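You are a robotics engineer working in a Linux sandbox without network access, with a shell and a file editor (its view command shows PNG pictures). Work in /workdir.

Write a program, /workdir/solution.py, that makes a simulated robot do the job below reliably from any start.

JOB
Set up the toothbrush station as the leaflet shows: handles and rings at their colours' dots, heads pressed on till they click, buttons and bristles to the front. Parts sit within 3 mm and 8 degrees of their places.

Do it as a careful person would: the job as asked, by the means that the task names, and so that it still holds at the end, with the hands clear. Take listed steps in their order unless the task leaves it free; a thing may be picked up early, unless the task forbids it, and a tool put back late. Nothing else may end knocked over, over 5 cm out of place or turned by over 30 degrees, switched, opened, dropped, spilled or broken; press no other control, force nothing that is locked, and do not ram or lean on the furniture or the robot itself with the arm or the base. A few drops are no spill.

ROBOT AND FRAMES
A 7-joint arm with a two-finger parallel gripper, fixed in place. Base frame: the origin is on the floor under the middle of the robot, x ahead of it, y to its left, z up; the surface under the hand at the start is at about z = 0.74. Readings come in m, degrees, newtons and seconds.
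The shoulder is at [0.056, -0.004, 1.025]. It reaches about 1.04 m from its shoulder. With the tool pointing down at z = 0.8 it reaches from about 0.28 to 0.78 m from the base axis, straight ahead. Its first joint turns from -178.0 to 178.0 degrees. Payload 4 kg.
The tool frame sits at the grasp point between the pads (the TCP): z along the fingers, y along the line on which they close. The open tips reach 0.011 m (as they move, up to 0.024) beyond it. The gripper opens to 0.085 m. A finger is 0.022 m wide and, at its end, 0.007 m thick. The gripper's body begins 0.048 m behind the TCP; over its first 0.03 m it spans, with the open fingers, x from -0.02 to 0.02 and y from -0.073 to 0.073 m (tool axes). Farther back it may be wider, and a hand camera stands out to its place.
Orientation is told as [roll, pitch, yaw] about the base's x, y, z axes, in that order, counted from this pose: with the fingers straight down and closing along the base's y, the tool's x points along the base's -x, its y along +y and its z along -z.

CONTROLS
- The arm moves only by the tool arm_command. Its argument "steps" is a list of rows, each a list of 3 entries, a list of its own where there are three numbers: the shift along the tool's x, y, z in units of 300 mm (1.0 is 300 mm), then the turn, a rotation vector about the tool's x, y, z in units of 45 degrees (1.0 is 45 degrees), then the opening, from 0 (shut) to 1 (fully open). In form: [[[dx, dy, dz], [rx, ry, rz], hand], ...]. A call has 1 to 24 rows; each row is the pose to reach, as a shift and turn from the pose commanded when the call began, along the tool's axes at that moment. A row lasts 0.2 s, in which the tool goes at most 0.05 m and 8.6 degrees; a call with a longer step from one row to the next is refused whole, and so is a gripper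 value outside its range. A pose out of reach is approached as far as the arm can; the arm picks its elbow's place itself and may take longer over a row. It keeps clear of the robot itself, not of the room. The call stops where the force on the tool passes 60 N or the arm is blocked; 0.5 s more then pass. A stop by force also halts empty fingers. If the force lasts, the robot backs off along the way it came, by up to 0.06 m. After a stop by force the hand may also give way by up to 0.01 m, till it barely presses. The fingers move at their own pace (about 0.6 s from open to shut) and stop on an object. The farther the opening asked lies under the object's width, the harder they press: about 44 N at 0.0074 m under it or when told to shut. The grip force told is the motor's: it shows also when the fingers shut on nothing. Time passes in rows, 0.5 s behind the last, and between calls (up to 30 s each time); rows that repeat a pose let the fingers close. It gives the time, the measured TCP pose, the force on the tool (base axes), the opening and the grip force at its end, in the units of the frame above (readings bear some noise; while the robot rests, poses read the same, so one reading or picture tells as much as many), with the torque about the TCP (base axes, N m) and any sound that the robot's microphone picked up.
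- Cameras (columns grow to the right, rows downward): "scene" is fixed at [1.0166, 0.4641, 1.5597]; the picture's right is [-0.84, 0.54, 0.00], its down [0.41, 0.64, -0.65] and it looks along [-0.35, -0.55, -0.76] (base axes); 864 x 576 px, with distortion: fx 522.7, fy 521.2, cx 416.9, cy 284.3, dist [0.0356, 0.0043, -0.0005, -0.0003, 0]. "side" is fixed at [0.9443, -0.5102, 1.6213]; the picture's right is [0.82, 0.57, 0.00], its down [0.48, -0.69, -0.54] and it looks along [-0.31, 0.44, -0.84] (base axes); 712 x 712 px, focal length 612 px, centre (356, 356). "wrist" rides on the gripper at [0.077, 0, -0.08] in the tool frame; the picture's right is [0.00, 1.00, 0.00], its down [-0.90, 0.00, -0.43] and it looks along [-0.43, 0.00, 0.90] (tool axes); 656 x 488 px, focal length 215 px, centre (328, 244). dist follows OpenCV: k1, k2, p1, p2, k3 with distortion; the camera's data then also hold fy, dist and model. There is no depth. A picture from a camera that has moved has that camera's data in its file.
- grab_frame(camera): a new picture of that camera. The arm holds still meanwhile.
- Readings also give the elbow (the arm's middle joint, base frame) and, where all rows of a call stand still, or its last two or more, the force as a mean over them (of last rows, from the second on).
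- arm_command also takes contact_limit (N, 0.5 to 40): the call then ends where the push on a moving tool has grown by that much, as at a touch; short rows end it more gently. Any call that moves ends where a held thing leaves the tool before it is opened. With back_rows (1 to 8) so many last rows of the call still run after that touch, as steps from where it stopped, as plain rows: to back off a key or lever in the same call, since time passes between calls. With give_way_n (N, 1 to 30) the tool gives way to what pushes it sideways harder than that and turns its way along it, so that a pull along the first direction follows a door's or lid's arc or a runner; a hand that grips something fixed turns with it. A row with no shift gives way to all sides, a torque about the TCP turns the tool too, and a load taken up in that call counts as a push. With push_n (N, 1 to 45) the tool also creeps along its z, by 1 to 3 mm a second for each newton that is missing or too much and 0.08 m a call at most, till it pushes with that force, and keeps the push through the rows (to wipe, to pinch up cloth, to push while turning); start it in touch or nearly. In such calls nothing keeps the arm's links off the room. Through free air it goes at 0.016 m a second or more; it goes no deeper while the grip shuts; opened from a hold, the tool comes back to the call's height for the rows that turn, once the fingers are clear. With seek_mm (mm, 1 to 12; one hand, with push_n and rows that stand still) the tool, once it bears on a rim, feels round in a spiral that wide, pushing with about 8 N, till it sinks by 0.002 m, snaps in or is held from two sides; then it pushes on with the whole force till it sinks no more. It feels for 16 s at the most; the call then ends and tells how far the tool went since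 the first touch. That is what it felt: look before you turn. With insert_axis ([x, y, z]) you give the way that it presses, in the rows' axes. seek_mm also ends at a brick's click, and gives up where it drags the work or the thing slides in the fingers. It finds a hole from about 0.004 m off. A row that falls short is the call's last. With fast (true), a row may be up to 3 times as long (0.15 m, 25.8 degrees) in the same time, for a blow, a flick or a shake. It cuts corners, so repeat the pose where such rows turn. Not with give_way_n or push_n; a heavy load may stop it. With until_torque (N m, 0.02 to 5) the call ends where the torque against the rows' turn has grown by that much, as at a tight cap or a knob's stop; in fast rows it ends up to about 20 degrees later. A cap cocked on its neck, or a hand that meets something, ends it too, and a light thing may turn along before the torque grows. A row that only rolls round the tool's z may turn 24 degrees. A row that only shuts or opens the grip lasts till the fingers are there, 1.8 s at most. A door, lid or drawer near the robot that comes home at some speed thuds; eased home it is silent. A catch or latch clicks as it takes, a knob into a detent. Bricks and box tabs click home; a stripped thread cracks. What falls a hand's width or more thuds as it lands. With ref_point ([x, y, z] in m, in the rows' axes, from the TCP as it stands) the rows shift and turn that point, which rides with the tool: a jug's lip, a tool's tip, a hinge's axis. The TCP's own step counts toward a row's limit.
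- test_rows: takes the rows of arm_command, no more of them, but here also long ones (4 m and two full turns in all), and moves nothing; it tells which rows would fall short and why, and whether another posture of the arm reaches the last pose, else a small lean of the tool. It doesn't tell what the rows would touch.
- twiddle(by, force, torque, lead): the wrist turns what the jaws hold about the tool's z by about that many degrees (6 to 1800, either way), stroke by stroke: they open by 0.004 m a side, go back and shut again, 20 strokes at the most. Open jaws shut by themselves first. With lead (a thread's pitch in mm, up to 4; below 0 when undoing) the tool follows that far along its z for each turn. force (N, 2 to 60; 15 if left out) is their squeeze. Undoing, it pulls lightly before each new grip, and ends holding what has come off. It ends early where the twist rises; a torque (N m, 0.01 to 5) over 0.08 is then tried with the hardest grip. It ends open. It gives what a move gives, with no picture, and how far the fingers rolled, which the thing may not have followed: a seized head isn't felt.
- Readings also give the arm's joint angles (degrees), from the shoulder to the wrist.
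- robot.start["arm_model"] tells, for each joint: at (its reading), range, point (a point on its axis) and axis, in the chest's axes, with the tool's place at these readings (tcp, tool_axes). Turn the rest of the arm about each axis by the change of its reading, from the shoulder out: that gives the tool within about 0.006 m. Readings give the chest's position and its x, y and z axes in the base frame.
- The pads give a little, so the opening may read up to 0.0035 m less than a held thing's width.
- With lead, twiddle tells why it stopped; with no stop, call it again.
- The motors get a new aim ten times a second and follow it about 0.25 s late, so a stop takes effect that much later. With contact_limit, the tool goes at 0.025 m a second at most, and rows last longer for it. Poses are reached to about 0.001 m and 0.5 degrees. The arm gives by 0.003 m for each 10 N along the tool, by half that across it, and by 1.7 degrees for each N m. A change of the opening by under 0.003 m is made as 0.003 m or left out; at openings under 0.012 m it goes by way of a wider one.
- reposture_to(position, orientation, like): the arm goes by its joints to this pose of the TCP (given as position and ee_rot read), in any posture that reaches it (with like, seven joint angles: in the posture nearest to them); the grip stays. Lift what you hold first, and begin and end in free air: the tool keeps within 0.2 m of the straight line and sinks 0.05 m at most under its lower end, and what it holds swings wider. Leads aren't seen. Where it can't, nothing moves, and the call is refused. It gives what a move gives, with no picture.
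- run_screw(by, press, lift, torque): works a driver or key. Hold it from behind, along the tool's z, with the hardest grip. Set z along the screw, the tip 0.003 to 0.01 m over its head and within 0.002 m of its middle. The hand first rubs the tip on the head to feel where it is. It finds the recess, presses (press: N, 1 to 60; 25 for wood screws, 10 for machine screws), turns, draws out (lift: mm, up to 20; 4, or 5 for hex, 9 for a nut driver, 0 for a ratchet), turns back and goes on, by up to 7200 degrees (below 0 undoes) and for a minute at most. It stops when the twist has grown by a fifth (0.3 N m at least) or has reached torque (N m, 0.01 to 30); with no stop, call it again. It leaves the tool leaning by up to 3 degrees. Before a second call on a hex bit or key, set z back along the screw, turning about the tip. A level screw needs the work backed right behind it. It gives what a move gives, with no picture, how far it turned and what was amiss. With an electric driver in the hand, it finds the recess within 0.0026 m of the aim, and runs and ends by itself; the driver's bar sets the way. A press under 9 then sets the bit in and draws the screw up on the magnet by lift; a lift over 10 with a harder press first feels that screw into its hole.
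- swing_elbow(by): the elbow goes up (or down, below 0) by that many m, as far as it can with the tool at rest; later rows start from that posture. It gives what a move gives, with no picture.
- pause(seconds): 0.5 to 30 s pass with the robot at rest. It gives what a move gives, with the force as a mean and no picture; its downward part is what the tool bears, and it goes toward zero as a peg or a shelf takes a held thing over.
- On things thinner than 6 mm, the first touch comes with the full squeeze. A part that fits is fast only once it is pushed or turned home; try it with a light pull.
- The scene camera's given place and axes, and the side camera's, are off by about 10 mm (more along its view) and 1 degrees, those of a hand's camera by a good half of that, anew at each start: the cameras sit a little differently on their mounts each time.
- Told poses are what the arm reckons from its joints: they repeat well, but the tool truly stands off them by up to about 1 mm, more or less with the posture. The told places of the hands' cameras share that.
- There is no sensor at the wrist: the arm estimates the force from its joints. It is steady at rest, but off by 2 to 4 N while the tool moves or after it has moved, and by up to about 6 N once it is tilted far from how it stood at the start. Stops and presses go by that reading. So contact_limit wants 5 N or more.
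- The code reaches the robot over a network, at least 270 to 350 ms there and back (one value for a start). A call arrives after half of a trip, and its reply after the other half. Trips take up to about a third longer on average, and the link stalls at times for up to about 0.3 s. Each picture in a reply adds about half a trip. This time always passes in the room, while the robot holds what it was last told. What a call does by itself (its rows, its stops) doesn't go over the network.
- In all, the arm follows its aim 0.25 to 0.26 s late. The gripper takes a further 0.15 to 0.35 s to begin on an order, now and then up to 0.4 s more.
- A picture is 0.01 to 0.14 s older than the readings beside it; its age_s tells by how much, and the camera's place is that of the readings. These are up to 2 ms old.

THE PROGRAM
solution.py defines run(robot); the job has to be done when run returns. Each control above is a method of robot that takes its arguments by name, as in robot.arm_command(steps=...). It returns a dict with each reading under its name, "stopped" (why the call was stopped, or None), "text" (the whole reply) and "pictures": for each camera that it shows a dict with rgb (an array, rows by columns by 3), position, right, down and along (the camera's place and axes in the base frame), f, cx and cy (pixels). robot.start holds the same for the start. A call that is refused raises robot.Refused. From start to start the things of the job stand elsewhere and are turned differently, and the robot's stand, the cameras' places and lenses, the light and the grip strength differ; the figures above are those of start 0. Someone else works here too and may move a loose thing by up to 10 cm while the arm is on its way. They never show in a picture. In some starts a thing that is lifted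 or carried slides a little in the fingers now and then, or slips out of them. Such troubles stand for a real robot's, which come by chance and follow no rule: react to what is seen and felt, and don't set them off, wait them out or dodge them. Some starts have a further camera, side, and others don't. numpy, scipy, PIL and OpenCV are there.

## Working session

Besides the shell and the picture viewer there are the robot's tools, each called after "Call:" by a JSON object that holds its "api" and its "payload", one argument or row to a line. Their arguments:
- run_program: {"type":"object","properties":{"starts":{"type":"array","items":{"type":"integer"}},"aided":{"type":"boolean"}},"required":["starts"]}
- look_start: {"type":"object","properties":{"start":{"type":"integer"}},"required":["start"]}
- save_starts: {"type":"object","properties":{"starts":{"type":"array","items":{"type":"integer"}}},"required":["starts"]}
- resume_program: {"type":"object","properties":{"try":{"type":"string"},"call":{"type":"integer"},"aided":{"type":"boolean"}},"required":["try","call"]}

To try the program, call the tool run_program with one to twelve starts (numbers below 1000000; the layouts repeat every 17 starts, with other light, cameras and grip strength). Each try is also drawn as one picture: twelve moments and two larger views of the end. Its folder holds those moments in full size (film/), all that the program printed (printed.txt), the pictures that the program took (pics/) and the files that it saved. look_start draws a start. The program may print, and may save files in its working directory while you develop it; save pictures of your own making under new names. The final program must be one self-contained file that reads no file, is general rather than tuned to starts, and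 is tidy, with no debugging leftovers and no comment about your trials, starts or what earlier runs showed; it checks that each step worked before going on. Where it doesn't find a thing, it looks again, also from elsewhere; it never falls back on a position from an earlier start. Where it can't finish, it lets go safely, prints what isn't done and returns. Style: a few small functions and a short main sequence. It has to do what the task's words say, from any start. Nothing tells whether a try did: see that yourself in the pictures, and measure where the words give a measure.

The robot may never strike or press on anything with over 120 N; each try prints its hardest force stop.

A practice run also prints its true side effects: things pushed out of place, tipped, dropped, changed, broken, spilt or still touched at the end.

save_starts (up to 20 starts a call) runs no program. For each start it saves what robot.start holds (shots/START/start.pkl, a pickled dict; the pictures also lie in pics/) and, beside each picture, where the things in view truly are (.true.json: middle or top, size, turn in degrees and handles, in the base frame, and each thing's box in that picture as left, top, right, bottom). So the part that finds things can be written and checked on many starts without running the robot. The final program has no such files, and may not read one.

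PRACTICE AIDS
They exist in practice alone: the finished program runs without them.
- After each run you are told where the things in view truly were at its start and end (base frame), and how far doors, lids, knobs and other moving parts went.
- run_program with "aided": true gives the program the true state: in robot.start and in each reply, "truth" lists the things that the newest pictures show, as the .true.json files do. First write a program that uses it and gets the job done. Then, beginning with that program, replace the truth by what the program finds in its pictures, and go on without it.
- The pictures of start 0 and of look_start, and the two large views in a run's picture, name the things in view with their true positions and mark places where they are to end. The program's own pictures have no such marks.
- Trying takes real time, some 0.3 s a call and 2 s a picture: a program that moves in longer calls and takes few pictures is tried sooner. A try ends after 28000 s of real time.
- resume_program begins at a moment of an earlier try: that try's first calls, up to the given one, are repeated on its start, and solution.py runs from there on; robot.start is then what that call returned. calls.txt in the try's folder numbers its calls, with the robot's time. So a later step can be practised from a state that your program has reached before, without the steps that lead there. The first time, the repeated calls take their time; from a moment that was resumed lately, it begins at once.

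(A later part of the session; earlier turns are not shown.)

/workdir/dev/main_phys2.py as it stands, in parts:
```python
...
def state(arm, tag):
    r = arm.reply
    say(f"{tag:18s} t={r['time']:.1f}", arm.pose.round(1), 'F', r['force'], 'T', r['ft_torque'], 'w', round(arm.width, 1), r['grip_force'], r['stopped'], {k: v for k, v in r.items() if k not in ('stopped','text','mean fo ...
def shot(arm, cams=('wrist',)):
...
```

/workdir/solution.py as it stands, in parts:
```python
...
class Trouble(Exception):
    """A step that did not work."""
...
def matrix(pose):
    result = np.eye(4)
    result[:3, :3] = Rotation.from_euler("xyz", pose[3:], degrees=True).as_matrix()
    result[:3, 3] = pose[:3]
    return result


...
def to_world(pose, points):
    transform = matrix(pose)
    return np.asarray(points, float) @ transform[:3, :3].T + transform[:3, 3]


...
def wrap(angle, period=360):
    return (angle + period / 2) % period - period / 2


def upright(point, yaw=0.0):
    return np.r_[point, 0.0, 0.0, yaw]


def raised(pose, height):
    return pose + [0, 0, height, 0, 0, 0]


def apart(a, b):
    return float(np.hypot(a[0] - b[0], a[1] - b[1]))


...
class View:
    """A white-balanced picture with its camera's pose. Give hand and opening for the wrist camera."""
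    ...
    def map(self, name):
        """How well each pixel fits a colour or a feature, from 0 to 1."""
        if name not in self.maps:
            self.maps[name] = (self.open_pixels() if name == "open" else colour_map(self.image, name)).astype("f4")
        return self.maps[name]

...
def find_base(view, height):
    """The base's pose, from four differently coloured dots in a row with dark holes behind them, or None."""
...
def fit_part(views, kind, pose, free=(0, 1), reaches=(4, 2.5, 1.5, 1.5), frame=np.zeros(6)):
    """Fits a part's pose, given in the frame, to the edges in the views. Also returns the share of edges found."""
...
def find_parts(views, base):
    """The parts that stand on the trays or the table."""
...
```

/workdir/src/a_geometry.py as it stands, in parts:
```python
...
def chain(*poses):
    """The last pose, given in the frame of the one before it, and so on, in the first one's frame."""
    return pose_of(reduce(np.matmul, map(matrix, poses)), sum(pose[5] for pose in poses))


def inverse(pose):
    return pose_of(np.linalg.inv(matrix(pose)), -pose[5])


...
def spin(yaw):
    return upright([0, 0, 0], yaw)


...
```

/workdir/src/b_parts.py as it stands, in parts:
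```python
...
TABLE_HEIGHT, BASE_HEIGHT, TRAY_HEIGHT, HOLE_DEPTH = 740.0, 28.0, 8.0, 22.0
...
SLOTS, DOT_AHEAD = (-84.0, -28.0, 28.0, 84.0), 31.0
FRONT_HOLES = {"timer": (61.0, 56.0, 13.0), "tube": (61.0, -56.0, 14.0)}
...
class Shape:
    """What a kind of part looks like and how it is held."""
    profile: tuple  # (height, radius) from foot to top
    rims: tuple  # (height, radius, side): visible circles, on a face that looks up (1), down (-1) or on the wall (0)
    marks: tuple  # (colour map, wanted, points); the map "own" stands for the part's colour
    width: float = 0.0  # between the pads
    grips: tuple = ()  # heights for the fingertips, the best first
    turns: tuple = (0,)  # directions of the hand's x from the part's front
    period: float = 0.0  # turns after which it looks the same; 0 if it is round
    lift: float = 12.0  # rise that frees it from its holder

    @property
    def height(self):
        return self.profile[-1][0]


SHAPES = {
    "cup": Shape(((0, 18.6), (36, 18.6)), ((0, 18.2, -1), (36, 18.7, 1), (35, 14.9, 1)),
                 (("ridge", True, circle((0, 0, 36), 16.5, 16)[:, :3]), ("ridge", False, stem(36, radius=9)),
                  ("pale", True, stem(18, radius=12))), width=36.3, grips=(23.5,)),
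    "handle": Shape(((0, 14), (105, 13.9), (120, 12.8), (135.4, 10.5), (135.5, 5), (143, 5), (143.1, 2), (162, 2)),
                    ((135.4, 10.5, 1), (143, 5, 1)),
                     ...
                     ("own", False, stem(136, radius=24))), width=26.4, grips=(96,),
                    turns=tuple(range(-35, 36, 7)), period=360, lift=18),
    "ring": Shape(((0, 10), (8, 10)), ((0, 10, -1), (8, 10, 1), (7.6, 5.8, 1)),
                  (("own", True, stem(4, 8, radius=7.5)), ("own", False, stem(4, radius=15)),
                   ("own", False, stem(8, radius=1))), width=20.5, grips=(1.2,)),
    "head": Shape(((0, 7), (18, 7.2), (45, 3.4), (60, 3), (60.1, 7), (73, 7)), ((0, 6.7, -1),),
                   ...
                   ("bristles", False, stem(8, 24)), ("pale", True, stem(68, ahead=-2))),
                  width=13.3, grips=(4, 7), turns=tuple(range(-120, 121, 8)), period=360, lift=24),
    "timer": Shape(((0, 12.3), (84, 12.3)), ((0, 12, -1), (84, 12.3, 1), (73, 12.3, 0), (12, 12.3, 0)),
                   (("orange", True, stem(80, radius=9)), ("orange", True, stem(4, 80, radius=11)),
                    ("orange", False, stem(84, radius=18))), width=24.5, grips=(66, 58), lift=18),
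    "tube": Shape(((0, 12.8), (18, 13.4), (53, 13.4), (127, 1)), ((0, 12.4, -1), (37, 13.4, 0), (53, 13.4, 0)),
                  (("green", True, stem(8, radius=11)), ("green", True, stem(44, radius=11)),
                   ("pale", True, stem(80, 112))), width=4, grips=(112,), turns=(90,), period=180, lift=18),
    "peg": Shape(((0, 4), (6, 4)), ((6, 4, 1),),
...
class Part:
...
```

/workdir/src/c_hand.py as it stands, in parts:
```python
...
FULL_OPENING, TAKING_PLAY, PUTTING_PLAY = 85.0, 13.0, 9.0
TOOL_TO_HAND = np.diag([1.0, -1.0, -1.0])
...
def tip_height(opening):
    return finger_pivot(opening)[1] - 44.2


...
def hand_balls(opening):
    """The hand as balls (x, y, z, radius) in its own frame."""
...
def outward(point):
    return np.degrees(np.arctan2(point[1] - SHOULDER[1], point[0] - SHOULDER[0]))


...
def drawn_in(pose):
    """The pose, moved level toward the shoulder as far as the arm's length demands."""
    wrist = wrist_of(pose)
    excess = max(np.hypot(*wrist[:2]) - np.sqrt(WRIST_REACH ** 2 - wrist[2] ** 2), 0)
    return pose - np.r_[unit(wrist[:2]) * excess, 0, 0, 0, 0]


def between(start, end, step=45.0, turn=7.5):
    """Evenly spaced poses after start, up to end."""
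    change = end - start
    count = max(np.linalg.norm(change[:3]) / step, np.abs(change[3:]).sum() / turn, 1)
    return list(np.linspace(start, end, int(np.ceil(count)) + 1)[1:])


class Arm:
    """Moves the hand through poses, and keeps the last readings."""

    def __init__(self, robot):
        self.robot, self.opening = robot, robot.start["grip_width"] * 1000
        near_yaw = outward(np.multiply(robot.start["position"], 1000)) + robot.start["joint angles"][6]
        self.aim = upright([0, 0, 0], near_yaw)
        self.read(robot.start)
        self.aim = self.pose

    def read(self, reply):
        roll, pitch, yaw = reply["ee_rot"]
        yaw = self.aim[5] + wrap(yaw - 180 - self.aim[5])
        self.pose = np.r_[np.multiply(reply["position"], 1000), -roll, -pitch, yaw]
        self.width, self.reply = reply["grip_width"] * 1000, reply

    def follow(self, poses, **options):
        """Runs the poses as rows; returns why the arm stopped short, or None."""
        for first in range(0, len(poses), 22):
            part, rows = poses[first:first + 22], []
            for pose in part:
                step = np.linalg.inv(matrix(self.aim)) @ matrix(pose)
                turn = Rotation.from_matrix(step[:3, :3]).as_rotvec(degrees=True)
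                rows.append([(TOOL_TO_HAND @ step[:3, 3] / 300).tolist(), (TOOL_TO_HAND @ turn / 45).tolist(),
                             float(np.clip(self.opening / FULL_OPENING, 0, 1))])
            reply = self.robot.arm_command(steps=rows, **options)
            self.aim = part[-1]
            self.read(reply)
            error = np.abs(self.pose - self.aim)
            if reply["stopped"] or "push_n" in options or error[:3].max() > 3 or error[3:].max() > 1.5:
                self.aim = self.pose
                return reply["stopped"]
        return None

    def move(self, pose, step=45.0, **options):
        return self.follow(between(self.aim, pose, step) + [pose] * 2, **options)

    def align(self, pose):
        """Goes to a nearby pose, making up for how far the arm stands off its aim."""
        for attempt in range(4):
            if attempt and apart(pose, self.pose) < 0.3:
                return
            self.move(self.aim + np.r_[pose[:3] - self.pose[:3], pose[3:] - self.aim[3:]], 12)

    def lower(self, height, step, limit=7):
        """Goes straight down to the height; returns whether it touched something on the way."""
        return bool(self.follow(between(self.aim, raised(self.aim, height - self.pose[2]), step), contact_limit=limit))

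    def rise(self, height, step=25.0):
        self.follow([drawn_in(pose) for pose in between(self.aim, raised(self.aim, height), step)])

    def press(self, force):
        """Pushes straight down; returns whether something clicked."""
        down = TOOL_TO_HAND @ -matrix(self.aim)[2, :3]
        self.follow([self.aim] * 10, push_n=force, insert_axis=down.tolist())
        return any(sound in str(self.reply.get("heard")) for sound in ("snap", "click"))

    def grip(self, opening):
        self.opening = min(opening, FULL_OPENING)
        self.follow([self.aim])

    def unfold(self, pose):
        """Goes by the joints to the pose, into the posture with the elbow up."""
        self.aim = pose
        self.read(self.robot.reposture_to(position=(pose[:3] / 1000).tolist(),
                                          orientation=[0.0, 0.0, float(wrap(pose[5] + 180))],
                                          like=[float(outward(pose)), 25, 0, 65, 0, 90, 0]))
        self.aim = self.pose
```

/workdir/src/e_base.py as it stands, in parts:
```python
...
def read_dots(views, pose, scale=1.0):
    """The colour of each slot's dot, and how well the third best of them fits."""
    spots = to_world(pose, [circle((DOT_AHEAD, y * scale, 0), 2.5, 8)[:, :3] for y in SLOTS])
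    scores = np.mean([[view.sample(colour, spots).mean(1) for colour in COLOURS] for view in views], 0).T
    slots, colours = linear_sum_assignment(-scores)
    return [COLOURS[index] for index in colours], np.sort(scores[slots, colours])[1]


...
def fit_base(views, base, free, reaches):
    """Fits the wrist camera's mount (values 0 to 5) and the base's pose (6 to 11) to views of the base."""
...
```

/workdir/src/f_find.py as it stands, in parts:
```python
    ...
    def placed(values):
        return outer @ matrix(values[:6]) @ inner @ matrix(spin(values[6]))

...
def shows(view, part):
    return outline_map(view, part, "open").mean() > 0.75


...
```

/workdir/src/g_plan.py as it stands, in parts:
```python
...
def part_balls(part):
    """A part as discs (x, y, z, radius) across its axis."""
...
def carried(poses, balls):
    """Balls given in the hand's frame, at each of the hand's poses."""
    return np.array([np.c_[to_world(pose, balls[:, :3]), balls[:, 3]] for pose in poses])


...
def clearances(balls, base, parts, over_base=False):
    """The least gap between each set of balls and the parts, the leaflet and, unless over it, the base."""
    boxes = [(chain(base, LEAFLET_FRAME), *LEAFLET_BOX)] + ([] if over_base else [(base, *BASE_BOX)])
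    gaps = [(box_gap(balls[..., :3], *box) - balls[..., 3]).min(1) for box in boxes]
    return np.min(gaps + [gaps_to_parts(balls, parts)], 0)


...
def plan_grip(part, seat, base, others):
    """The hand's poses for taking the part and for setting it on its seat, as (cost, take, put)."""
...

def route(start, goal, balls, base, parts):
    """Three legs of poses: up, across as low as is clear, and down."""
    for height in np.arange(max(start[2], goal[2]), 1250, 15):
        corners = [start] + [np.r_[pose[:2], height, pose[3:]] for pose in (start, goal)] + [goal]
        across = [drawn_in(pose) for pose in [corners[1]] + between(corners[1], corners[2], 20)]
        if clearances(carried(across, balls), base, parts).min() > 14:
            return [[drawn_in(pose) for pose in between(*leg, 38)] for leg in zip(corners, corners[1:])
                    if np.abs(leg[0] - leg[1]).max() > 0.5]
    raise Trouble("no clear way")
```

```bash
cd /workdir && python3 - <<'E'
import re
p='src/c_hand.py'; s=open(p).read()
i=s.index('class Arm:')
s=s[:i]+'''class Arm:
    """Moves the hand through poses, and keeps the last readings."""

    def __init__(self, robot):
        self.robot, self.opening = robot, robot.start["grip_width"] * 1000
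        self.read(robot.start, outward(np.multiply(robot.start["position"], 1000)) + robot.start["joint angles"][6])

    def read(self, reply, near_yaw):
        roll, pitch, yaw = reply["ee_rot"]
        self.pose = np.r_[np.multiply(reply["position"], 1000), -roll, -pitch, near_yaw + wrap(yaw - 180 - near_yaw)]
        self.width, self.reply = reply["grip_width"] * 1000, reply

    def follow(self, poses, **options):
        """Runs the poses as rows; returns why the arm stopped short, or None."""
        for first in range(0, len(poses), 24):
            steps = [np.linalg.inv(matrix(self.pose)) @ matrix(pose) for pose in poses[first:first + 24]]
            rows = [[(TOOL_TO_HAND @ step[:3, 3] / 300).tolist(),
                     (TOOL_TO_HAND @ Rotation.from_matrix(step[:3, :3]).as_rotvec(degrees=True) / 45).tolist(),
                     float(np.clip(self.opening / FULL_OPENING, 0, 1))] for step in steps]
            last = poses[first + len(rows) - 1]
            self.read(self.robot.arm_command(steps=rows, **options), last[5])
            if self.reply["stopped"]:
                return self.reply["stopped"]
            if np.abs(self.pose - last).max() > 10 and "push_n" not in options:
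                return "out of reach"
        return None

    def move(self, *corners, step=38.0):
        """Goes in straight lines from corner to corner, as far out as the arm's length allows."""
        for corner in corners:
            poses = [drawn_in(pose) for pose in between(self.pose, corner, step)]
            stopped = self.follow(poses + poses[-1:])
            if stopped:
                raise Trouble(f"the arm stopped on its way ({stopped})")

    def align(self, pose):
        """Goes to a nearby pose, correcting until the readings agree with it."""
        for _ in range(5):
            self.move(pose, step=12)
            if apart(pose, self.pose) < 0.3:
                return

    def lower(self, height, step=5.0, limit=7):
        """Goes straight down to the height, or until it touches something."""
        self.follow(between(self.pose, raised(self.pose, height - self.pose[2]), step), contact_limit=limit)

    def press(self, force):
        """Pushes straight down; returns whether something clicked."""
        down = TOOL_TO_HAND @ -matrix(self.pose)[2, :3]
        self.follow([self.pose] * 10, push_n=force, insert_axis=down.tolist())
        return any(sound in str(self.reply.get("heard")) for sound in ("snap", "click"))

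    def grip(self, opening):
        self.opening = min(opening, FULL_OPENING)
        self.follow([self.pose])

    def unfold(self, pose):
        """Goes by the joints to the pose, into the posture with the elbow up."""
        self.read(self.robot.reposture_to(position=(pose[:3] / 1000).tolist(),
                                          orientation=[0.0, 0.0, float(wrap(pose[5] + 180))],
                                          like=[float(outward(pose)), 25, 0, 65, 0, 90, 0]), pose[5])


'''
open(p,'w').write(s)

p='src/b_parts.py'; s=open(p).read()
s=s.replace('''    lift: float = 12.0  # rise that frees it from its holder
''','''    level: float = 0.0  # of its foot over the hole's floor, when it is home
    entry: float = HOLE_DEPTH  # how far over its home it meets what takes it
    host: str = ""  # the kind of part that takes it, if not the base
''')
s=s.replace("turns=tuple(range(-35, 36, 7)), period=360, lift=18)","turns=tuple(range(-35, 36, 7)), period=360, level=4, entry=32, host=\"cup\")")
s=s.replace("width=20.5, grips=(1.2,))","width=20.5, grips=(1.2,), level=139.4, entry=27, host=\"handle\")")
s=s.replace("width=13.3, grips=(4, 7), turns=tuple(range(-120, 121, 8)), period=360, lift=24)","width=13.3, grips=(48,), period=360, level=147.5, entry=19, host=\"handle\")")
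s=s.replace("grips=(66, 58), lift=18)","grips=(66, 58))").replace("period=180, lift=18)","period=180)")
open(p,'w').write(s)

p='src/g_plan.py'; s=open(p).read()
i=s.index('def route(')
s=s[:i]+'''def route(start, goal, balls, base, parts):
    """The corners of a way that goes up, across as low as is clear, and down."""
    for height in np.arange(max(start[2], goal[2]), 1250, 15):
        over = [np.r_[pose[:2], height, pose[3:]] for pose in (start, goal)]
        across = [drawn_in(pose) for pose in over[:1] + between(*over, 20)]
        if clearances(carried(across, balls), base, parts).min() > 14:
            return [end for begin, end in zip([start] + over, over + [goal]) if np.abs(end - begin).max() > 0.5]
    raise Trouble("no clear way")


'''
open(p,'w').write(s)
E
cat > src/h_bench.py <<'E'
# ---------------------------------------------------------------- the robot at the station

# The hand's poses in the base's frame, as (x, y, z, pitch, yaw).
BASE_LOOKS = ((0, 0, 190, 15, 80), (0, 0, 190, 0, 30), (0, 0, 190, 15, -80), (0, 0, 190, 0, -30),
              (10, 0, 100, 0, 0), (40, 0, 110, -18, 0), (20, 0, 120, 22, 0))
SURVEY_SPOTS = ((130, -150), (130, -260), (130, -400), (10, -400), (10, -260), (60, 0),
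                (130, 150), (130, 260), (130, 400), (10, 400), (10, 260))
SAFE_HEIGHT, SURVEY_HEIGHT = 1190.0, 200.0


class Bench:
    """The arm, with what is known about the base and the parts."""

    def __init__(self, robot):
        self.robot, self.arm = robot, Arm(robot)
        self.mount, self.base, self.colours = np.zeros(6), None, ()
        self.loose, self.placed = [], []
        self.held = None  # a part with its pose in the hand's frame

    def over_base(self, x, y, z, pitch=0.0, yaw=0.0):
        return drawn_in(np.r_[to_world(self.base, [x, y, z]), 0, pitch, self.base[5] + yaw])

    def balls(self):
        balls = hand_balls(round(max(self.arm.width, self.arm.opening)))
        return balls if self.held is None else np.vstack([balls, part_balls(self.held)])

    def travel(self, goal):
        self.arm.move(*route(self.arm.pose, goal, self.balls(), self.base, self.loose + self.placed))

    def look(self, pose=None):
        if pose is not None:
            self.travel(pose)
        picture = self.robot.grab_frame(camera="wrist")["pictures"]["wrist"]
        return View(picture, self.arm.pose, self.arm.width, self.mount)


def locate_base(bench):
    """Finds the base, reads its dots, and works out how the wrist camera sits on the hand."""
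    arm, height = bench.arm, TABLE_HEIGHT + BASE_HEIGHT
    bench.base = find_base(View(bench.robot.start["pictures"]["scene"]), height)
    arm.move(raised(arm.pose, SAFE_HEIGHT - arm.pose[2]))
    arm.unfold(bench.over_base(0, 0, 400))
    views = [bench.look(bench.over_base(20, 0, 190))]
    bench.base = find_base(views[0], height)
    views += [bench.look(bench.over_base(*spot)) for spot in BASE_LOOKS]
    bench.base, share = fit_base(views, bench.base, (0, 1, 2, 3, 4, 5, 6, 7, 8, 11), (12, 12, 8, 5, 3, 2, 1.5, 1.5))
    bench.mount, bench.colours = views[0].mount, read_dots(views, bench.base)[0]
    note("base", bench.base, bench.mount, share, bench.colours)
    if share < 0.7:
        raise Trouble("the base is not seen clearly")


def survey(bench, wanted):
    """Looks over both sides of the base for the loose parts."""
    bench.travel(bench.over_base(20, 0, SURVEY_HEIGHT + 60))
    views = [bench.look(bench.over_base(x, y, SURVEY_HEIGHT + 60 * (y == 0 and bool(bench.placed)))) for x, y in SURVEY_SPOTS]
    bench.loose = find_parts(views, bench.base, wanted)
    note("survey", *[f"\n   {part} {part.pose.round(1)}" for part in bench.loose])


E
cat > src/i_steps.py <<'E'
# ---------------------------------------------------------------- taking and seating a part

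NUDGES = ((0, 0), (1.2, 0), (-1.2, 0), (0, 1.2), (0, -1.2), (2.4, 0), (-2.4, 0))


def fingertips(hand, shape):
    return to_world(hand, [0, 0, tip_height(shape.width)])


def choose(bench, wanted):
    """The loose part that is easiest to bring to the seat, with the hand's poses for taking and putting it."""
    around = [part for part in bench.placed if apart(part.pose, wanted.seat) > 5]
    plans = [(*plan_grip(part, wanted.seat, bench.base, around + [other for other in bench.loose if other is not part]), part)
             for part in bench.loose if str(part) == str(wanted)]
    cost, take, put, part = min(plans, key=lambda plan: plan[0], default=(np.inf, None, None, None))
    note("plan", wanted, cost, take, put)
    if take is None:
        raise Trouble("no way to take it" if plans else "not found")
    return part, take, put


def take_part(bench, part, hand):
    arm, shape = bench.arm, part.shape
    clear = part.pose[2] + shape.height + 25 - fingertips(hand, shape)[2]
    arm.opening = shape.width + TAKING_PLAY
    view = bench.look(raised(hand, clear))
    seen, share = fit_part([view], part, (0, 1, 6), (8, 4, 2.5, 1.5, 1.5))
    note("take", part, seen.pose - part.pose, share)
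    note("  near", *[f"{other}:{fit_part([view], other)[1]:.2f}" for other in bench.loose if shows(view, other) and apart(other.pose, part.pose) < 150])
    if share < 0.5:
        raise Trouble("it is not where it was seen")
    hand = chain(seen.pose, inverse(part.pose), hand)
    arm.align(raised(hand, clear - 20))
    arm.lower(hand[2] + 3)
    if arm.pose[2] > hand[2] + 6:
        raise Trouble("something is in the fingers' way")
    arm.align(hand)
    arm.grip(0)
    note("  gripped", arm.width, arm.reply["grip_force"], arm.pose - hand)
    if abs(arm.width - shape.width) > 4:
        raise Trouble("the fingers missed it")
    bench.loose.remove(part)
    bench.held = replace(part, pose=chain(inverse(arm.pose), seen.pose))
    note("  ref", held_report(bench, bench.look()))
    arm.move(raised(arm.pose, 25), step=6)


def held_report(bench, view):
    part = replace(bench.held, pose=chain(view.hand, bench.held.pose))
    out = []
    for free in ((0, 1, 6), (0, 1, 2, 4, 6)):
        seen, share = fit_part([view], part, free, (12, 8, 4, 2.5, 1.5, 1.5), view.hand)
        out.append(f"{(chain(inverse(view.hand), seen.pose) - bench.held.pose).round(1)} {share:.2f}")
    return " | ".join(out)


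def see_seat(bench, view, wanted):
    """The seat as it shows in this view, going by the base or by the part that takes the new one."""
    if wanted.shape.host:
        host = next(part for part in bench.placed if part.kind == wanted.shape.host and apart(part.seat, wanted.seat) < 5)
        seen, share = fit_part([view], host)
        shift = seen.pose - host.seat
    else:
        base, share = fit_base([view], bench.base, (6, 7), (4, 2.5, 1.5, 1.5))
        shift = base - bench.base
    note("  seat", shift, share)
    return wanted.seat + np.r_[shift[:2], 0, 0, 0, 0]


def put_part(bench, wanted, hand):
    arm, shape = bench.arm, wanted.shape
    view = bench.look(raised(hand, shape.entry + 15))
    note("  held", held_report(bench, view), arm.width)
    seat = see_seat(bench, view, wanted)
    part, share = fit_part([view], replace(bench.held, pose=chain(view.hand, bench.held.pose)), (0, 1, 6))
    in_hand = chain(inverse(arm.pose), part.pose)
    seat[5] = part.pose[5] + (wrap(seat[5] - part.pose[5], shape.period) if shape.period else 0)
    home = chain(seat, inverse(in_hand))
    note("  home", home - hand)
    slack = 12 if wanted.kind == "head" else 3
    for nudge in NUDGES:
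        arm.align(raised(home, shape.entry + 3) + np.r_[to_world(spin(home[5]), [*nudge, 0]), 0, 0, 0])
        for _ in range(4):
            before = arm.pose[2]
            arm.lower(home[2] - 2, 2.5)
            note("  push", nudge, arm.pose - home, arm.reply["force"], arm.reply["stopped"], arm.reply.get("heard"))
            if arm.pose[2] < home[2] + slack or arm.pose[2] > before - 0.5:
                break
        if arm.pose[2] < home[2] + slack:
            break
        arm.move(raised(arm.pose, home[2] + shape.entry + 3 - arm.pose[2]), step=6)
    else:
        raise Trouble("it does not go in")
    if wanted.kind == "head":
        clicked = any(arm.press(force) for force in (25, 35, 42))
        note("  press", clicked, arm.pose - home, arm.reply["force"])
    arm.grip(shape.width + PUTTING_PLAY)
    bench.held = None
    arm.move(raised(arm.pose, seat[2] + shape.height + 25 - fingertips(arm.pose, shape)[2]), step=12)
    seen, share = fit_part([bench.look()], replace(wanted, pose=seat), (0, 1, 6))
    note("  check", seen.pose - seat, share)
    bench.placed.append(replace(wanted, pose=seen.pose))


def leaflet_steps(bench):
    """The parts on their seats, in the leaflet's order."""
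    spots = [(kind, colour if kind in ("handle", "ring") else "", 0, y)
             for kind in ("cup", "handle", "ring", "head") for y, colour in zip(SLOTS, bench.colours)]
    spots += [(kind, "", x, y) for kind, (x, y, _) in FRONT_HOLES.items()]
    seats = [chain(bench.base, upright([x, y, SHAPES[kind].level - HOLE_DEPTH])) for kind, _, x, y in spots]
    return [Part(kind, colour, seat, seat) for (kind, colour, _, _), seat in zip(spots, seats)]


E
cat > src/z_main.py <<'E'
def run(robot):
    bench = Bench(robot)
    locate_base(bench)
    steps = leaflet_steps(bench)
    survey(bench, Counter((part.kind, part.colour) for part in steps))
    for wanted in steps:
        part, take, put = choose(bench, wanted)
        take_part(bench, part, take)
        put_part(bench, wanted, put)
    bench.look(bench.over_base(60, 0, 280))
E
cat > dev/hook.py <<'E'


# ---- dev logging proxy
import pickle as _pickle, traceback as _tb
_run = run
_state = {'calls': 0, 'pics': 0, 'time': 0}
def note(*things):
    def show(t):
        if isinstance(t, (np.ndarray, list)) and len(t) and not isinstance(t[0], str): return str(np.round(t, 1).tolist()).replace(',', '')
        return f'{t:.2f}' if isinstance(t, (float, np.floating)) else str(t)
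    with open('log.txt', 'a') as f: f.write(f"c{_state['calls']} p{_state['pics']} " + ' '.join(map(show, things)) + '\n')
np.set_printoptions(suppress=True, linewidth=200)
class _Proxy:
    def __init__(s, robot):
        s._r = robot; s.start = robot.start; s.Refused = robot.Refused; s.log = []; s._keep('start', {}, robot.start)
    def _keep(s, name, kw, rep):
        rep = dict(rep)
        if rep.get('pictures'):
            rep['pictures'] = {c: {k: v for k, v in p.items() if k != 'rgb'} for c, p in rep['pictures'].items()}
            if name != 'start': _state['pics'] += 1
        _state['calls'] = len(s.log)
        if rep.get('heard') and 'push_n' not in kw: note('    HEARD', rep['heard'])
        if rep.get('stopped') and 'contact_limit' not in kw and 'push_n' not in kw: note('    STOPPED', rep['stopped'])
        s.log.append((name, kw, rep))
    def __getattr__(s, name):
        def call(**kw):
            rep = getattr(s._r, name)(**kw); s._keep(name, kw, rep); return rep
        return call
def run(robot):
    p = _Proxy(robot)
    try: _run(p)
    except Exception:
        note(_tb.format_exc()); print(_tb.format_exc()[-300:])
        p.grab_frame(camera='wrist'); p.grab_frame(camera='scene')
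    finally: _pickle.dump(p.log, open('log.pkl', 'wb'))
E
cat > dev/build.sh <<'E'
#!/bin/bash
# usage: build.sh final | build.sh [main file]
cd /workdir
if [ "$1" = final ]; then cat src/[a-z]_*.py | grep -v '^\s*note(' > solution.py
elif [ -n "$1" ]; then cat src/[a-y]_*.py $1 dev/hook.py > solution.py
else cat src/[a-z]_*.py dev/hook.py > solution.py; fi
python3 -m py_compile solution.py && wc -l solution.py
E
dev/build.sh; cd dev; python3 t_plan.py 0 12 5 3 7 9 14
```

```text
1005 solution.py
0 2.1 he c0.3 p0 z821 y-1>0 g19/47 | he c0.3 p0 z821 y-0>0 g25/21 | he c0.3 p0 z821 y1>0 g24/21 | he c0.8 p0 z821 y1>0 g24/21
12 2.3 he c0.3 p0 z821 y-44>-45 g25/47 | he c0.3 p0 z821 y-46>-45 g25/21 | he c0.9 p-5 z822 y-45>-45 g12/22 | he c3.6 p-5 z822 y-44>-45 g5/22
5 1.6 he c0.3 p0 z821 y2>0 g25/47 | he c0.4 p0 z821 y-2>0 g25/21 | he c0.4 p0 z821 y0>0 g25/21 | he c0.4 p0 z821 y1>0 g8/21
3 1.8 he c0.3 p0 z820 y3>0 g25/47 | he c0.3 p0 z820 y3>0 g25/21 | he c0.7 p0 z820 y3>0 g25/21 | he c1.5 p-10 z822 y5>0 g11/22
7 2.9 cu c6.0 p-5 z795 y-30>40 g2/8 | he c0.4 p0 z820 y-7>0 g25/47 | he c0.4 p0 z820 y-2>0 g19/21 | he c0.3 p0 z820 y-3>0 g25/21 | he c1.0 p-5 z821 y-3>0 g66/22
9 1.8 he c0.4 p0 z820 y-1>0 g25/47 | he c0.6 p0 z820 y-0>0 g24/21 | he c1.2 p-5 z821 y-1>0 g24/22 | he c2.4 p-15 z822 y-1>0 g40/22
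14 2.1 he c0.3 p0 z821 y-0>-0 g25/47 | he c0.3 p0 z821 y0>-0 g20/21 | he c0.5 p0 z821 y1>-0 g25/21 | he c1.6 p-10 z822 y-0>-0 g56/22
```

Call:
{"api": "run_program", "payload": {
  "starts": [0]
}}

```text
start 0: the program ran to its end; ended at 640 s after 397 calls; force stops 0; side effects: none; picture: runs/009_start0/film.png
truly, at the start (base frame, m): drip cup middle [0.633, -0.423, 0.766], turned -92.0 degrees; teal brush handle middle [0.582, -0.278, 0.829], turned 85.0 degrees; teal marker ring middle [0.705, 0.223, 0.752], turned 90.0 degrees; drip cup middle [0.692, -0.413, 0.766], turned 24.0 degrees; pink brush handle middle [0.571, -0.405, 0.829], turned 85.0 degrees; pink marker ring middle [0.705, 0.351, 0.752], turned 90.0 degrees; drip cup middle [0.659, -0.276, 0.766], turned -177.0 degrees; blue brush handle middle [0.587, -0.214, 0.829], turned 85.0 degrees; blue marker ring middle [0.705, 0.159, 0.752], turned 90.0 degrees; drip cup middle [0.665, -0.351, 0.766], turned -8.0 degrees; yellow brush handle middle [0.577, -0.342, 0.829], turned 85.0 degrees; yellow marker ring middle [0.712, 0.3, 0.752], turned -65.0 degrees; mint toothpaste tube middle [0.562, 0.174, 0.811], turned 128.0 degrees; sand timer middle [0.572, 0.321, 0.79], turned 134.0 degrees; brush head middle [0.627, 0.159, 0.784], turned 90.0 degrees; brush head middle [0.627, 0.223, 0.784], turned 90.0 degrees
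truly, at the end (base frame, m): drip cup middle [0.593, 0.055, 0.764], turned 8.0 degrees; teal brush handle middle [0.593, -0.115, 0.831], turned 87.0 degrees; teal marker ring middle [0.592, -0.115, 0.889], turned 60.0 degrees; drip cup middle [0.593, -0.001, 0.764], turned 93.0 degrees; pink brush handle middle [0.593, -0.058, 0.831], turned 89.0 degrees; pink marker ring middle [0.594, -0.058, 0.889], turned 51.0 degrees; drip cup middle [0.593, -0.115, 0.764], turned -166.0 degrees; blue brush handle middle [0.593, 0.0, 0.831], turned 89.0 degrees; blue marker ring middle [0.594, 0.0, 0.889], turned 80.0 degrees; drip cup middle [0.593, -0.058, 0.764], turned -18.0 degrees; yellow brush handle middle [0.593, 0.054, 0.831], turned 92.0 degrees; yellow marker ring middle [0.594, 0.054, 0.889], turned -87.0 degrees; mint toothpaste tube middle [0.562, 0.174, 0.811], turned 128.0 degrees; sand timer middle [0.572, 0.321, 0.79], turned 134.0 degrees; brush head middle [0.595, -0.115, 0.93], turned 94.0 degrees; brush head middle [0.627, 0.223, 0.784], turned 90.0 degrees
ips(arm.pose, shape)[2]), step=12)
    ~~~~~~~~^^^^^^^^^^^^^^^^^^^^^^^^^^^^^^^^^^^^^^^^^^^^^^^^^^^^^^^^^^^^^^^^^^^^^^^^^^^^^^^^^^^^^^^^^
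  File "solution.py", line 342, in move
    raise Trouble(f"the arm stopped on its way ({stopped})")
<run_path>.Trouble: the arm stopped on its way (out of reach)
```

```bash
cd /workdir && cat runs/009_start0/log.txt | cut -c1-210 | grep -v near
```

```text
c23 p8 base [592.9 -29.8 768.1 0.0 0.0 0.0] [3.5 -1.5 0.9 0.4 0.4 0.2] 0.99 ['teal', 'pink', 'blue', 'yellow']
c53 p19 survey 
   cup [ 633.  -423.4  748.1    0.     0.     0. ] 
   cup [ 665.  -350.6  748.1    0.     0.     0. ] 
   cup [ 659.1 -275.9  748.1    0.     0.     0. ] 
   cup [ 692.1 -413.1  748.1    0.     0.     0. ] 
   teal handle [ 582.1 -277.6  748.1    0.     0.   355. ] 
   pink handle [ 571.5 -405.4  748.1    0.     0.    -4.6] 
   blue handle [ 587.2 -213.6  748.1    0.     0.   354.5] 
   yellow handle [ 576.7 -341.6  748.1    0.     0.    -4.7] 
   teal ring [704.5 223.4 748.1   0.    0.    0. ] 
   pink ring [704.3 351.4 748.1   0.    0.    0. ] 
   blue ring [704.5 159.6 748.1   0.    0.    0. ] 
   yellow ring [711.4 300.5 748.1   0.    0.    0. ] 
   head [624.5 287.4 748.1   0.    0.  360.1] 
   head [624.7 159.4 748.1   0.    0.  359. ] 
   head [624.6 351.3 748.1   0.    0.  359.7] 
   head [624.5 223.4 748.1   0.    0.  358.8] 
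   timer [570.9 321.2 748.1   0.    0.    0. ] 
   tube [561.4 174.3 748.1   0.    0.   38.6] 
   peg [704.1 287.4 748.1   0.    0.    0. ]
c53 p19 plan cup 0.08 [659.1 -275.9 794.8 0.0 0.0 -20.0] [592.9 -113.8 792.8 0.0 0.0 -10.0]
c56 p20 take cup [0.2 -0.1 0.0 0.0 0.0 0.0] 0.94
c63 p20   gripped 36.30 44.30 [0.5 0.0 0.8 0.1 0.1 -0.2]
c64 p21   ref [-0.2  0.  -0.   0.   0.   0. ] 0.92 | [-0.  -0.  -0.8 -1.5 -4.   0.1] 0.75
c69 p22   held [-0.1  0.1 -0.   0.   0.   0. ] 0.91 | [-0.1  0.1  0.   0.   0.1 -0. ] 0.91 36.30
c69 p22   seat [0.3 -0.4 0.0 0.0 0.0 0.0] 0.95
c69 p22   home [0.9 -0.4 0.8 0.1 -0.1 -0.1]
c75 p22   push (0, 0) [0.2 -0.1 0.0 0.1 0.1 0.0] [-1.9 0.3 4.0] None None
c78 p23   check [-0.0 -0.4 0.0 0.0 0.0 0.0] 0.79
c78 p23 plan cup 1.10 [664.7 -350.4 795.7 0.0 -5.0 -30.0] [592.6 -57.6 793.7 0.0 -5.0 -40.0]
c82 p24 take cup [0.1 0.2 0.0 0.0 0.0 0.0] 0.89
c93 p24   gripped 36.30 44.00 [-0.7 -1.2 0.5 0.3 0.2 0.2]
c94 p25   ref [-0.2 -1.3 -0.   0.   0.   0. ] 0.91 | [ 0.  -1.4  0.2 -0.1 -0.1 -0. ] 0.91
c99 p26   held [-0.2 -1.4 -0.   0.   0.  -0. ] 0.88 | [ 0.2 -1.4  0.3 -0.1 -0.2 -0. ] 0.87 36.30
c99 p26   seat [-0.0 -0.0 0.0 0.0 0.0 0.0] 0.87
c99 p26   home [0.1 -0.0 0.5 0.3 0.1 0.0]
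c105 p26   push (0, 0) [0.0 -0.3 -0.1 -0.0 0.3 -0.1] [-1.1 0.1 3.5] None None
c108 p27   check [0.0 0.0 0.0 0.0 0.0 0.0] 0.74
c108 p27 plan cup 2.18 [691.1 -412.5 796.9 0.0 -15.0 -30.0] [591.9 -2.6 794.9 0.0 -15.0 40.0]
c112 p28 take cup [0.2 0.4 0.0 0.0 0.0 0.0] 0.96
c118 p28   gripped 36.30 43.50 [0.0 0.1 -1.0 0.0 -0.1 0.3]
c119 p29   ref [ 0.1 -0.  -0.   0.   0.   0. ] 0.87 | [ 0.2 -0.1 -0.1 -0.2 -0.3 -0. ] 0.88
c124 p30   held [ 0.1 -0.   0.   0.   0.   0. ] 0.92 | [ 0.4 -0.  -0.  -0.4 -0.6 -0.1] 0.90 36.30
c124 p30   seat [0.0 -0.4 0.0 0.0 0.0 0.0] 0.90
c124 p30   home [-0.1 -0.4 -1.0 -0.0 -0.1 0.1]
c130 p30   push (0, 0) [0.4 0.4 -0.1 0.2 -0.1 -0.0] [-2.4 0.9 4.0] None None
c133 p31   check [-0.2 0.2 0.0 0.0 0.0 0.0] 0.79
c133 p31 plan cup 2.01 [632.8 -423.0 795.7 0.0 -5.0 -60.0] [592.5 53.9 793.7 0.0 -5.0 40.0]
c137 p32 take cup [-0.2 0.1 0.0 0.0 0.0 0.0] 0.95
c146 p32   gripped 36.90 43.80 [0.2 0.1 0.5 0.2 0.2 0.4]
c147 p33   ref [ 0.1  0.3 -0.   0.   0.  -0. ] 0.93 | [-0.1  0.3 -1.2 -2.7 -1.6 -0.1] 0.79
c152 p34   held [0.2 0.2 0.  0.  0.  0. ] 0.96 | [ 0.4  0.3  0.1 -0.4 -0.2 -0. ] 0.91 36.90
c152 p34   seat [0.1 -0.4 0.0 0.0 0.0 0.0] 0.80
c152 p34   home [-0.0 -0.5 0.5 0.1 0.2 -0.2]
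c155 p34   push (0, 0) [0.2 1.0 0.2 -0.1 0.0 0.0] [-2.9 0.8 4.0] None None
c158 p35   check [0.2 0.7 0.0 0.0 0.0 0.0] 0.79
c158 p35 plan teal handle 0.45 [582.1 -277.6 868.2 0.0 0.0 -26.0] [592.9 -113.8 870.2 0.0 0.0 -21.0]
c161 p36 take teal handle [-0.1 -0.2 0.0 0.0 0.0 0.5] 0.85
c165 p36   gripped 25.10 44.30 [0.2 0.1 0.4 -0.0 -0.1 0.0]
c166 p37   ref [ 0.1  0.1  0.   0.  -0.   0.2] 0.83 | [ 0.   0.1 -0.4 -0.1 -0.2  0.2] 0.82
c171 p38   held [ 2.6 -0.1 -0.  -0.   0.  -5. ] 0.59 | [-14.7  -1.6  -4.2   1.6   3.7   2.2] 0.54 24.80
c171 p38   seat [0.4 -0.4 0.0 0.0 0.0 10.2] 0.57
c171 p38   home [1.3 -0.4 0.4 0.0 -0.2 4.0]
c177 p38   push (0, 0) [0.1 -0.1 3.0 -0.2 0.1 0.3] [-0.1 0.6 -0.1] stopped in row 15: the force on the tool changed by as much as was asked; the commanded pose now lies on the row's line, as far along as the to
c180 p39   check [0.8 -1.1 0.0 0.0 0.0 -2.1] 0.89
c180 p39 plan pink handle 1.25 [571.1 -405.1 869.0 0.0 -5.0 -32.6] [592.5 -57.6 871.0 0.0 -5.0 -28.0]
c183 p40 take pink handle [-0.1 0.3 0.0 0.0 0.0 1.7] 0.79
c195 p40   gripped 24.80 43.80 [-0.0 -0.4 0.2 0.4 -0.0 -0.5]
c196 p41   ref [ 0.7 -0.8  0.   0.  -0.   0.2] 0.76 | [ 1.7 -0.8 -0.4 -0.3 -0.6  0.2] 0.76
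c201 p42   held [ 0.4 -0.6 -0.  -0.1  0.  -1.2] 0.73 | [-3.5 -0.9 -0.3  0.8  1.1  1.2] 0.77 24.80
c201 p42   seat [-0.3 -0.2 0.0 0.0 0.0 -10.1] 0.56
c201 p42   home [-0.3 0.1 0.2 0.5 -0.1 0.6]
c203 p42   push (0, 0) [0.9 -0.5 -0.0 -0.1 0.1 -0.1] [-0.9 -0.7 1.7] None None
c206 p43   check [0.5 0.0 0.0 0.0 0.0 -0.1] 0.77
c206 p43 plan blue handle 1.00 [587.2 -213.6 868.2 0.0 0.0 -33.5] [592.9 -1.8 870.2 0.0 0.0 -28.0]
c209 p44 take blue handle [-0.0 -0.4 0.0 0.0 0.0 0.7] 0.84
c217 p44   gripped 24.80 43.60 [0.2 -0.0 0.1 -0.0 0.3 0.1]
c218 p45   ref [-0.2 -0.6 -0.  -0.   0.   1.5] 0.71 | [ 2.2 -0.6  0.1 -0.5 -0.9  1.2] 0.81
c223 p46   held [-0.3 -0.5 -0.  -0.   0.   1.3] 0.73 | [ 0.9 -0.5  0.1 -0.2 -0.4  0.9] 0.79 24.80
c223 p46   seat [-0.2 0.4 0.0 0.0 0.0 69.9] 0.55
c223 p46   home [0.5 0.7 0.1 0.1 0.2 -1.3]
c225 p46   push (0, 0) [0.4 0.4 -0.4 0.0 0.2 0.0] [-1.8 -0.2 2.4] None None
c228 p47   check [0.9 1.2 0.0 0.0 0.0 -1.5] 0.82
c228 p47 plan yellow handle 1.09 [576.7 -341.6 868.2 0.0 0.0 -39.7] [592.8 54.2 870.2 0.0 0.0 -35.0]
c231 p48 take yellow handle [0.2 0.3 0.0 0.0 0.0 0.5] 0.86
c239 p48   gripped 24.50 43.30 [0.0 -0.0 0.2 -0.0 -0.1 0.0]
c240 p49   ref [-0.2 -1.3  0.   0.  -0.   1.8] 0.78 | [ 1.4 -1.3 -0.1 -0.4 -0.6  1.7] 0.79
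c245 p50   held [-0.2 -1.3 -0.   0.  -0.   1.2] 0.65 | [ 2.8 -1.3  0.3 -0.7 -0.9  1.5] 0.70 24.50
c245 p50   seat [0.6 0.8 0.0 0.0 0.0 99.4] 0.55
c245 p50   home [1.3 0.8 0.2 0.1 -0.2 2.5]
c247 p50   push (0, 0) [0.1 0.0 -0.3 -0.5 0.2 0.3] [-0.6 -0.2 2.6] None None
c250 p51   check [-0.2 -0.5 0.0 0.0 0.0 2.2] 0.86
c250 p51 plan teal ring 0.34 [704.5 223.4 773.7 0.0 0.0 20.0] [592.9 -113.8 911.1 0.0 0.0 -10.0]
c253 p52 take teal ring [0.3 -0.3 0.0 0.0 0.0 0.0] 0.91
c261 p52   gripped 19.50 43.60 [-0.1 0.2 0.2 0.3 0.2 0.3]
c262 p53   ref [-1.3  0.5  0.  -0.   0.   0. ] 0.81 | [-15.7   1.2 -21.3  -0.4   1.   -0. ] 0.56
c267 p54   held [-1.2  0.1  0.  -0.   0.   0. ] 0.71 | [ -5.7   0.5  -3.5 -10.   25.2  -2.2] 0.54 19.50
c267 p54   seat [1.0 -1.7 0.0 0.0 0.0 357.9] 0.90
c267 p54   home [2.2 -1.8 0.2 0.3 0.1 -0.1]
c271 p54   push (0, 0) [0.6 0.0 -1.6 -0.2 -0.0 -0.0] [-0.5 -2.1 1.7] None None
c274 p55   check [0.8 1.0 0.0 0.0 0.0 0.0] 0.73
c274 p55 plan pink ring 1.21 [703.5 350.9 775.2 0.0 -10.0 30.0] [591.9 -57.7 912.6 0.0 -10.0 -10.0]
c278 p56 take pink ring [0.4 -0.1 0.0 0.0 0.0 0.0] 0.89
c286 p56   gripped 20.50 44.10 [-0.2 0.1 0.4 -0.0 0.0 0.3]
c287 p57   ref [-0.5 -0.3  0.  -0.   0.   0. ] 0.82 | [-7.4  0.2 -7.2 -4.1  6.6 -0.8] 0.72
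c292 p58   held [-0.7 -0.1 -0.   0.   0.  -0. ] 0.62 | [ -8.1  -0.2 -11.6  -9.4  14.6  -2.6] 0.73 20.50
c292 p58   seat [0.4 -0.2 0.0 0.0 0.0 -0.1] 0.79
c292 p58   home [1.0 -0.1 0.4 0.0 -0.1 -0.0]
c298 p58   push (0, 0) [-0.1 -0.0 -1.1 -0.1 -0.2 -0.0] [-0.6 -0.6 2.1] None None
c301 p59   check [0.5 0.5 0.0 0.0 0.0 0.0] 0.81
c301 p59 plan blue ring 0.05 [704.5 159.6 773.7 0.0 0.0 10.0] [592.9 -1.8 911.1 0.0 0.0 0.0]
c305 p60 take blue ring [0.6 -0.3 0.0 0.0 0.0 0.0] 0.88
c317 p60   gripped 20.10 44.10 [-0.3 -0.4 0.2 -0.0 -0.0 -0.3]
c318 p61   ref [-1.8 -0.7 -0.  -0.   0.   0. ] 0.82 | [-14.5   0.  -19.   -0.3   1.9  -0. ] 0.51
c323 p62   held [-1.8 -0.5  0.  -0.   0.   0. ] 0.87 | [-1.8 -0.6  2.5 -6.  31.6 -1.7] 0.76 20.10
c323 p62   seat [0.9 1.5 0.0 0.0 0.0 358.5] 0.90
c323 p62   home [2.4 1.8 0.2 0.0 -0.1 0.1]
c327 p62   push (0, 0) [-0.2 -0.0 -0.8 -0.2 -0.2 0.0] [0.3 -0.2 1.2] None None
c330 p63   check [0.5 0.5 0.0 0.0 0.0 0.0] 0.72
c330 p63 plan yellow ring 1.22 [710.5 300.0 775.2 0.0 -10.0 30.0] [591.9 54.0 912.6 0.0 -10.0 10.0]
c334 p64 take yellow ring [0.6 -0.3 0.0 0.0 0.0 0.0] 0.86
c344 p64   gripped 20.50 44.10 [0.2 0.5 0.4 0.1 -0.2 -0.0]
c345 p65   ref [-1.2  0.1  0.  -0.   0.   0. ] 0.70 | [-2.1  0.6 -1.6  2.  -3.4  0.2] 0.80
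c350 p66   held [-1.7  0.7  0.   0.   0.  -0. ] 0.60 | [-12.9   0.3 -19.7   7.5 -12.9   0.3] 0.73 20.50
c350 p66   seat [0.6 0.1 0.0 0.0 0.0 2.2] 0.88
c350 p66   home [2.8 -0.2 0.4 0.1 -0.3 -0.3]
c356 p66   push (0, 0) [1.1 0.4 6.6 0.1 -0.4 -0.0] [-0.1 1.1 0.8] stopped in row 13: the force on the tool changed by as much as was asked; the commanded pose now lies on the row's line, as far along as the too
c357 p66   push (0, 0) [0.2 0.6 6.3 -0.3 -0.0 0.1] [-0.2 0.7 -1.6] stopped in row 4: the force on the tool changed by as much as was asked; the commanded pose now lies on the row's line, as far along as the too
c360 p66   push (1.2, 0) [2.2 1.2 6.2 0.1 -0.3 -0.0] [0.1 0.3 1.1] stopped in row 13: the force on the tool changed by as much as was asked; the commanded pose now lies on the row's line, as far along as the to
c361 p66   push (1.2, 0) [2.0 0.9 6.2 0.1 -0.6 -0.0] [-0.3 1.2 0.1] stopped in row 4: the force on the tool changed by as much as was asked; the commanded pose now lies on the row's line, as far along as the to
c366 p66   push (-1.2, 0) [-1.0 -0.5 -1.6 0.1 -0.0 -0.0] [-1.6 0.8 1.8] None None
c369 p67   check [-0.1 -0.6 0.0 0.0 0.0 0.0] 0.66
c369 p67 plan head 0.35 [624.7 159.4 820.7 0.0 0.0 -1.0] [592.9 -113.8 966.2 0.0 0.0 0.0]
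c373 p68 take head [0.2 -0.3 0.0 0.0 0.0 1.6] 0.90
c383 p68   gripped 12.70 43.80 [-0.1 0.4 0.1 -0.1 0.2 -0.2]
c384 p69   ref [  0.4  -0.    0.    0.    0.  -12.2] 0.81 | [ -0.8   0.   -2.6   0.3  -1.4 -12.4] 0.78
c389 p70   held [  0.5  -0.1  -0.    0.    0.  -10. ] 0.65 | [ -0.3  -0.1  -1.6   0.3  -1.4 -12.2] 0.65 12.70
c389 p70   seat [0.7 -1.3 0.0 0.0 0.0 357.9] 0.80
c389 p70   home [0.2 -0.8 0.1 -0.0 0.1 4.0]
c392 p70   push (0, 0) [0.3 0.5 4.8 0.0 0.1 0.2] [-0.7 0.3 -0.1] stopped in row 10: the force on the tool changed by as much as was asked; the commanded pose now lies on the row's line, as far along as the tool
c393 p70   press True [3.7 -0.1 -1.4 -0.4 -1.2 0.2] [-0.1 0.5 24.2]
c395 p70 Traceback (most recent call last):
  File "solution.py", line 1001, in run
    try: _run(p)
         ~~~~^^^
  File "solution.py", line 969, in run
    put_part(bench, wanted, put)
    ~~~~~~~~^^^^^^^^^^^^^^^^^^^^
  File "solution.py", line 946, in put_part
    arm.move(raised(arm.pose, seat[2] + shape.height + 25 - fingertips(arm.pose, shape)[2]), step=12)
    ~~~~~~~~^^^^^^^^^^^^^^^^^^^^^^^^^^^^^^^^^^^^^^^^^^^^^^^^^^^^^^^^^^^^^^^^^^^^^^^^^^^^^^^^^^^^^^^^^
  File "solution.py", line 342, in move
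    raise Trouble(f"the arm stopped on its way ({stopped})")
<run_path>.Trouble: the arm stopped on its way (out of reach)
```

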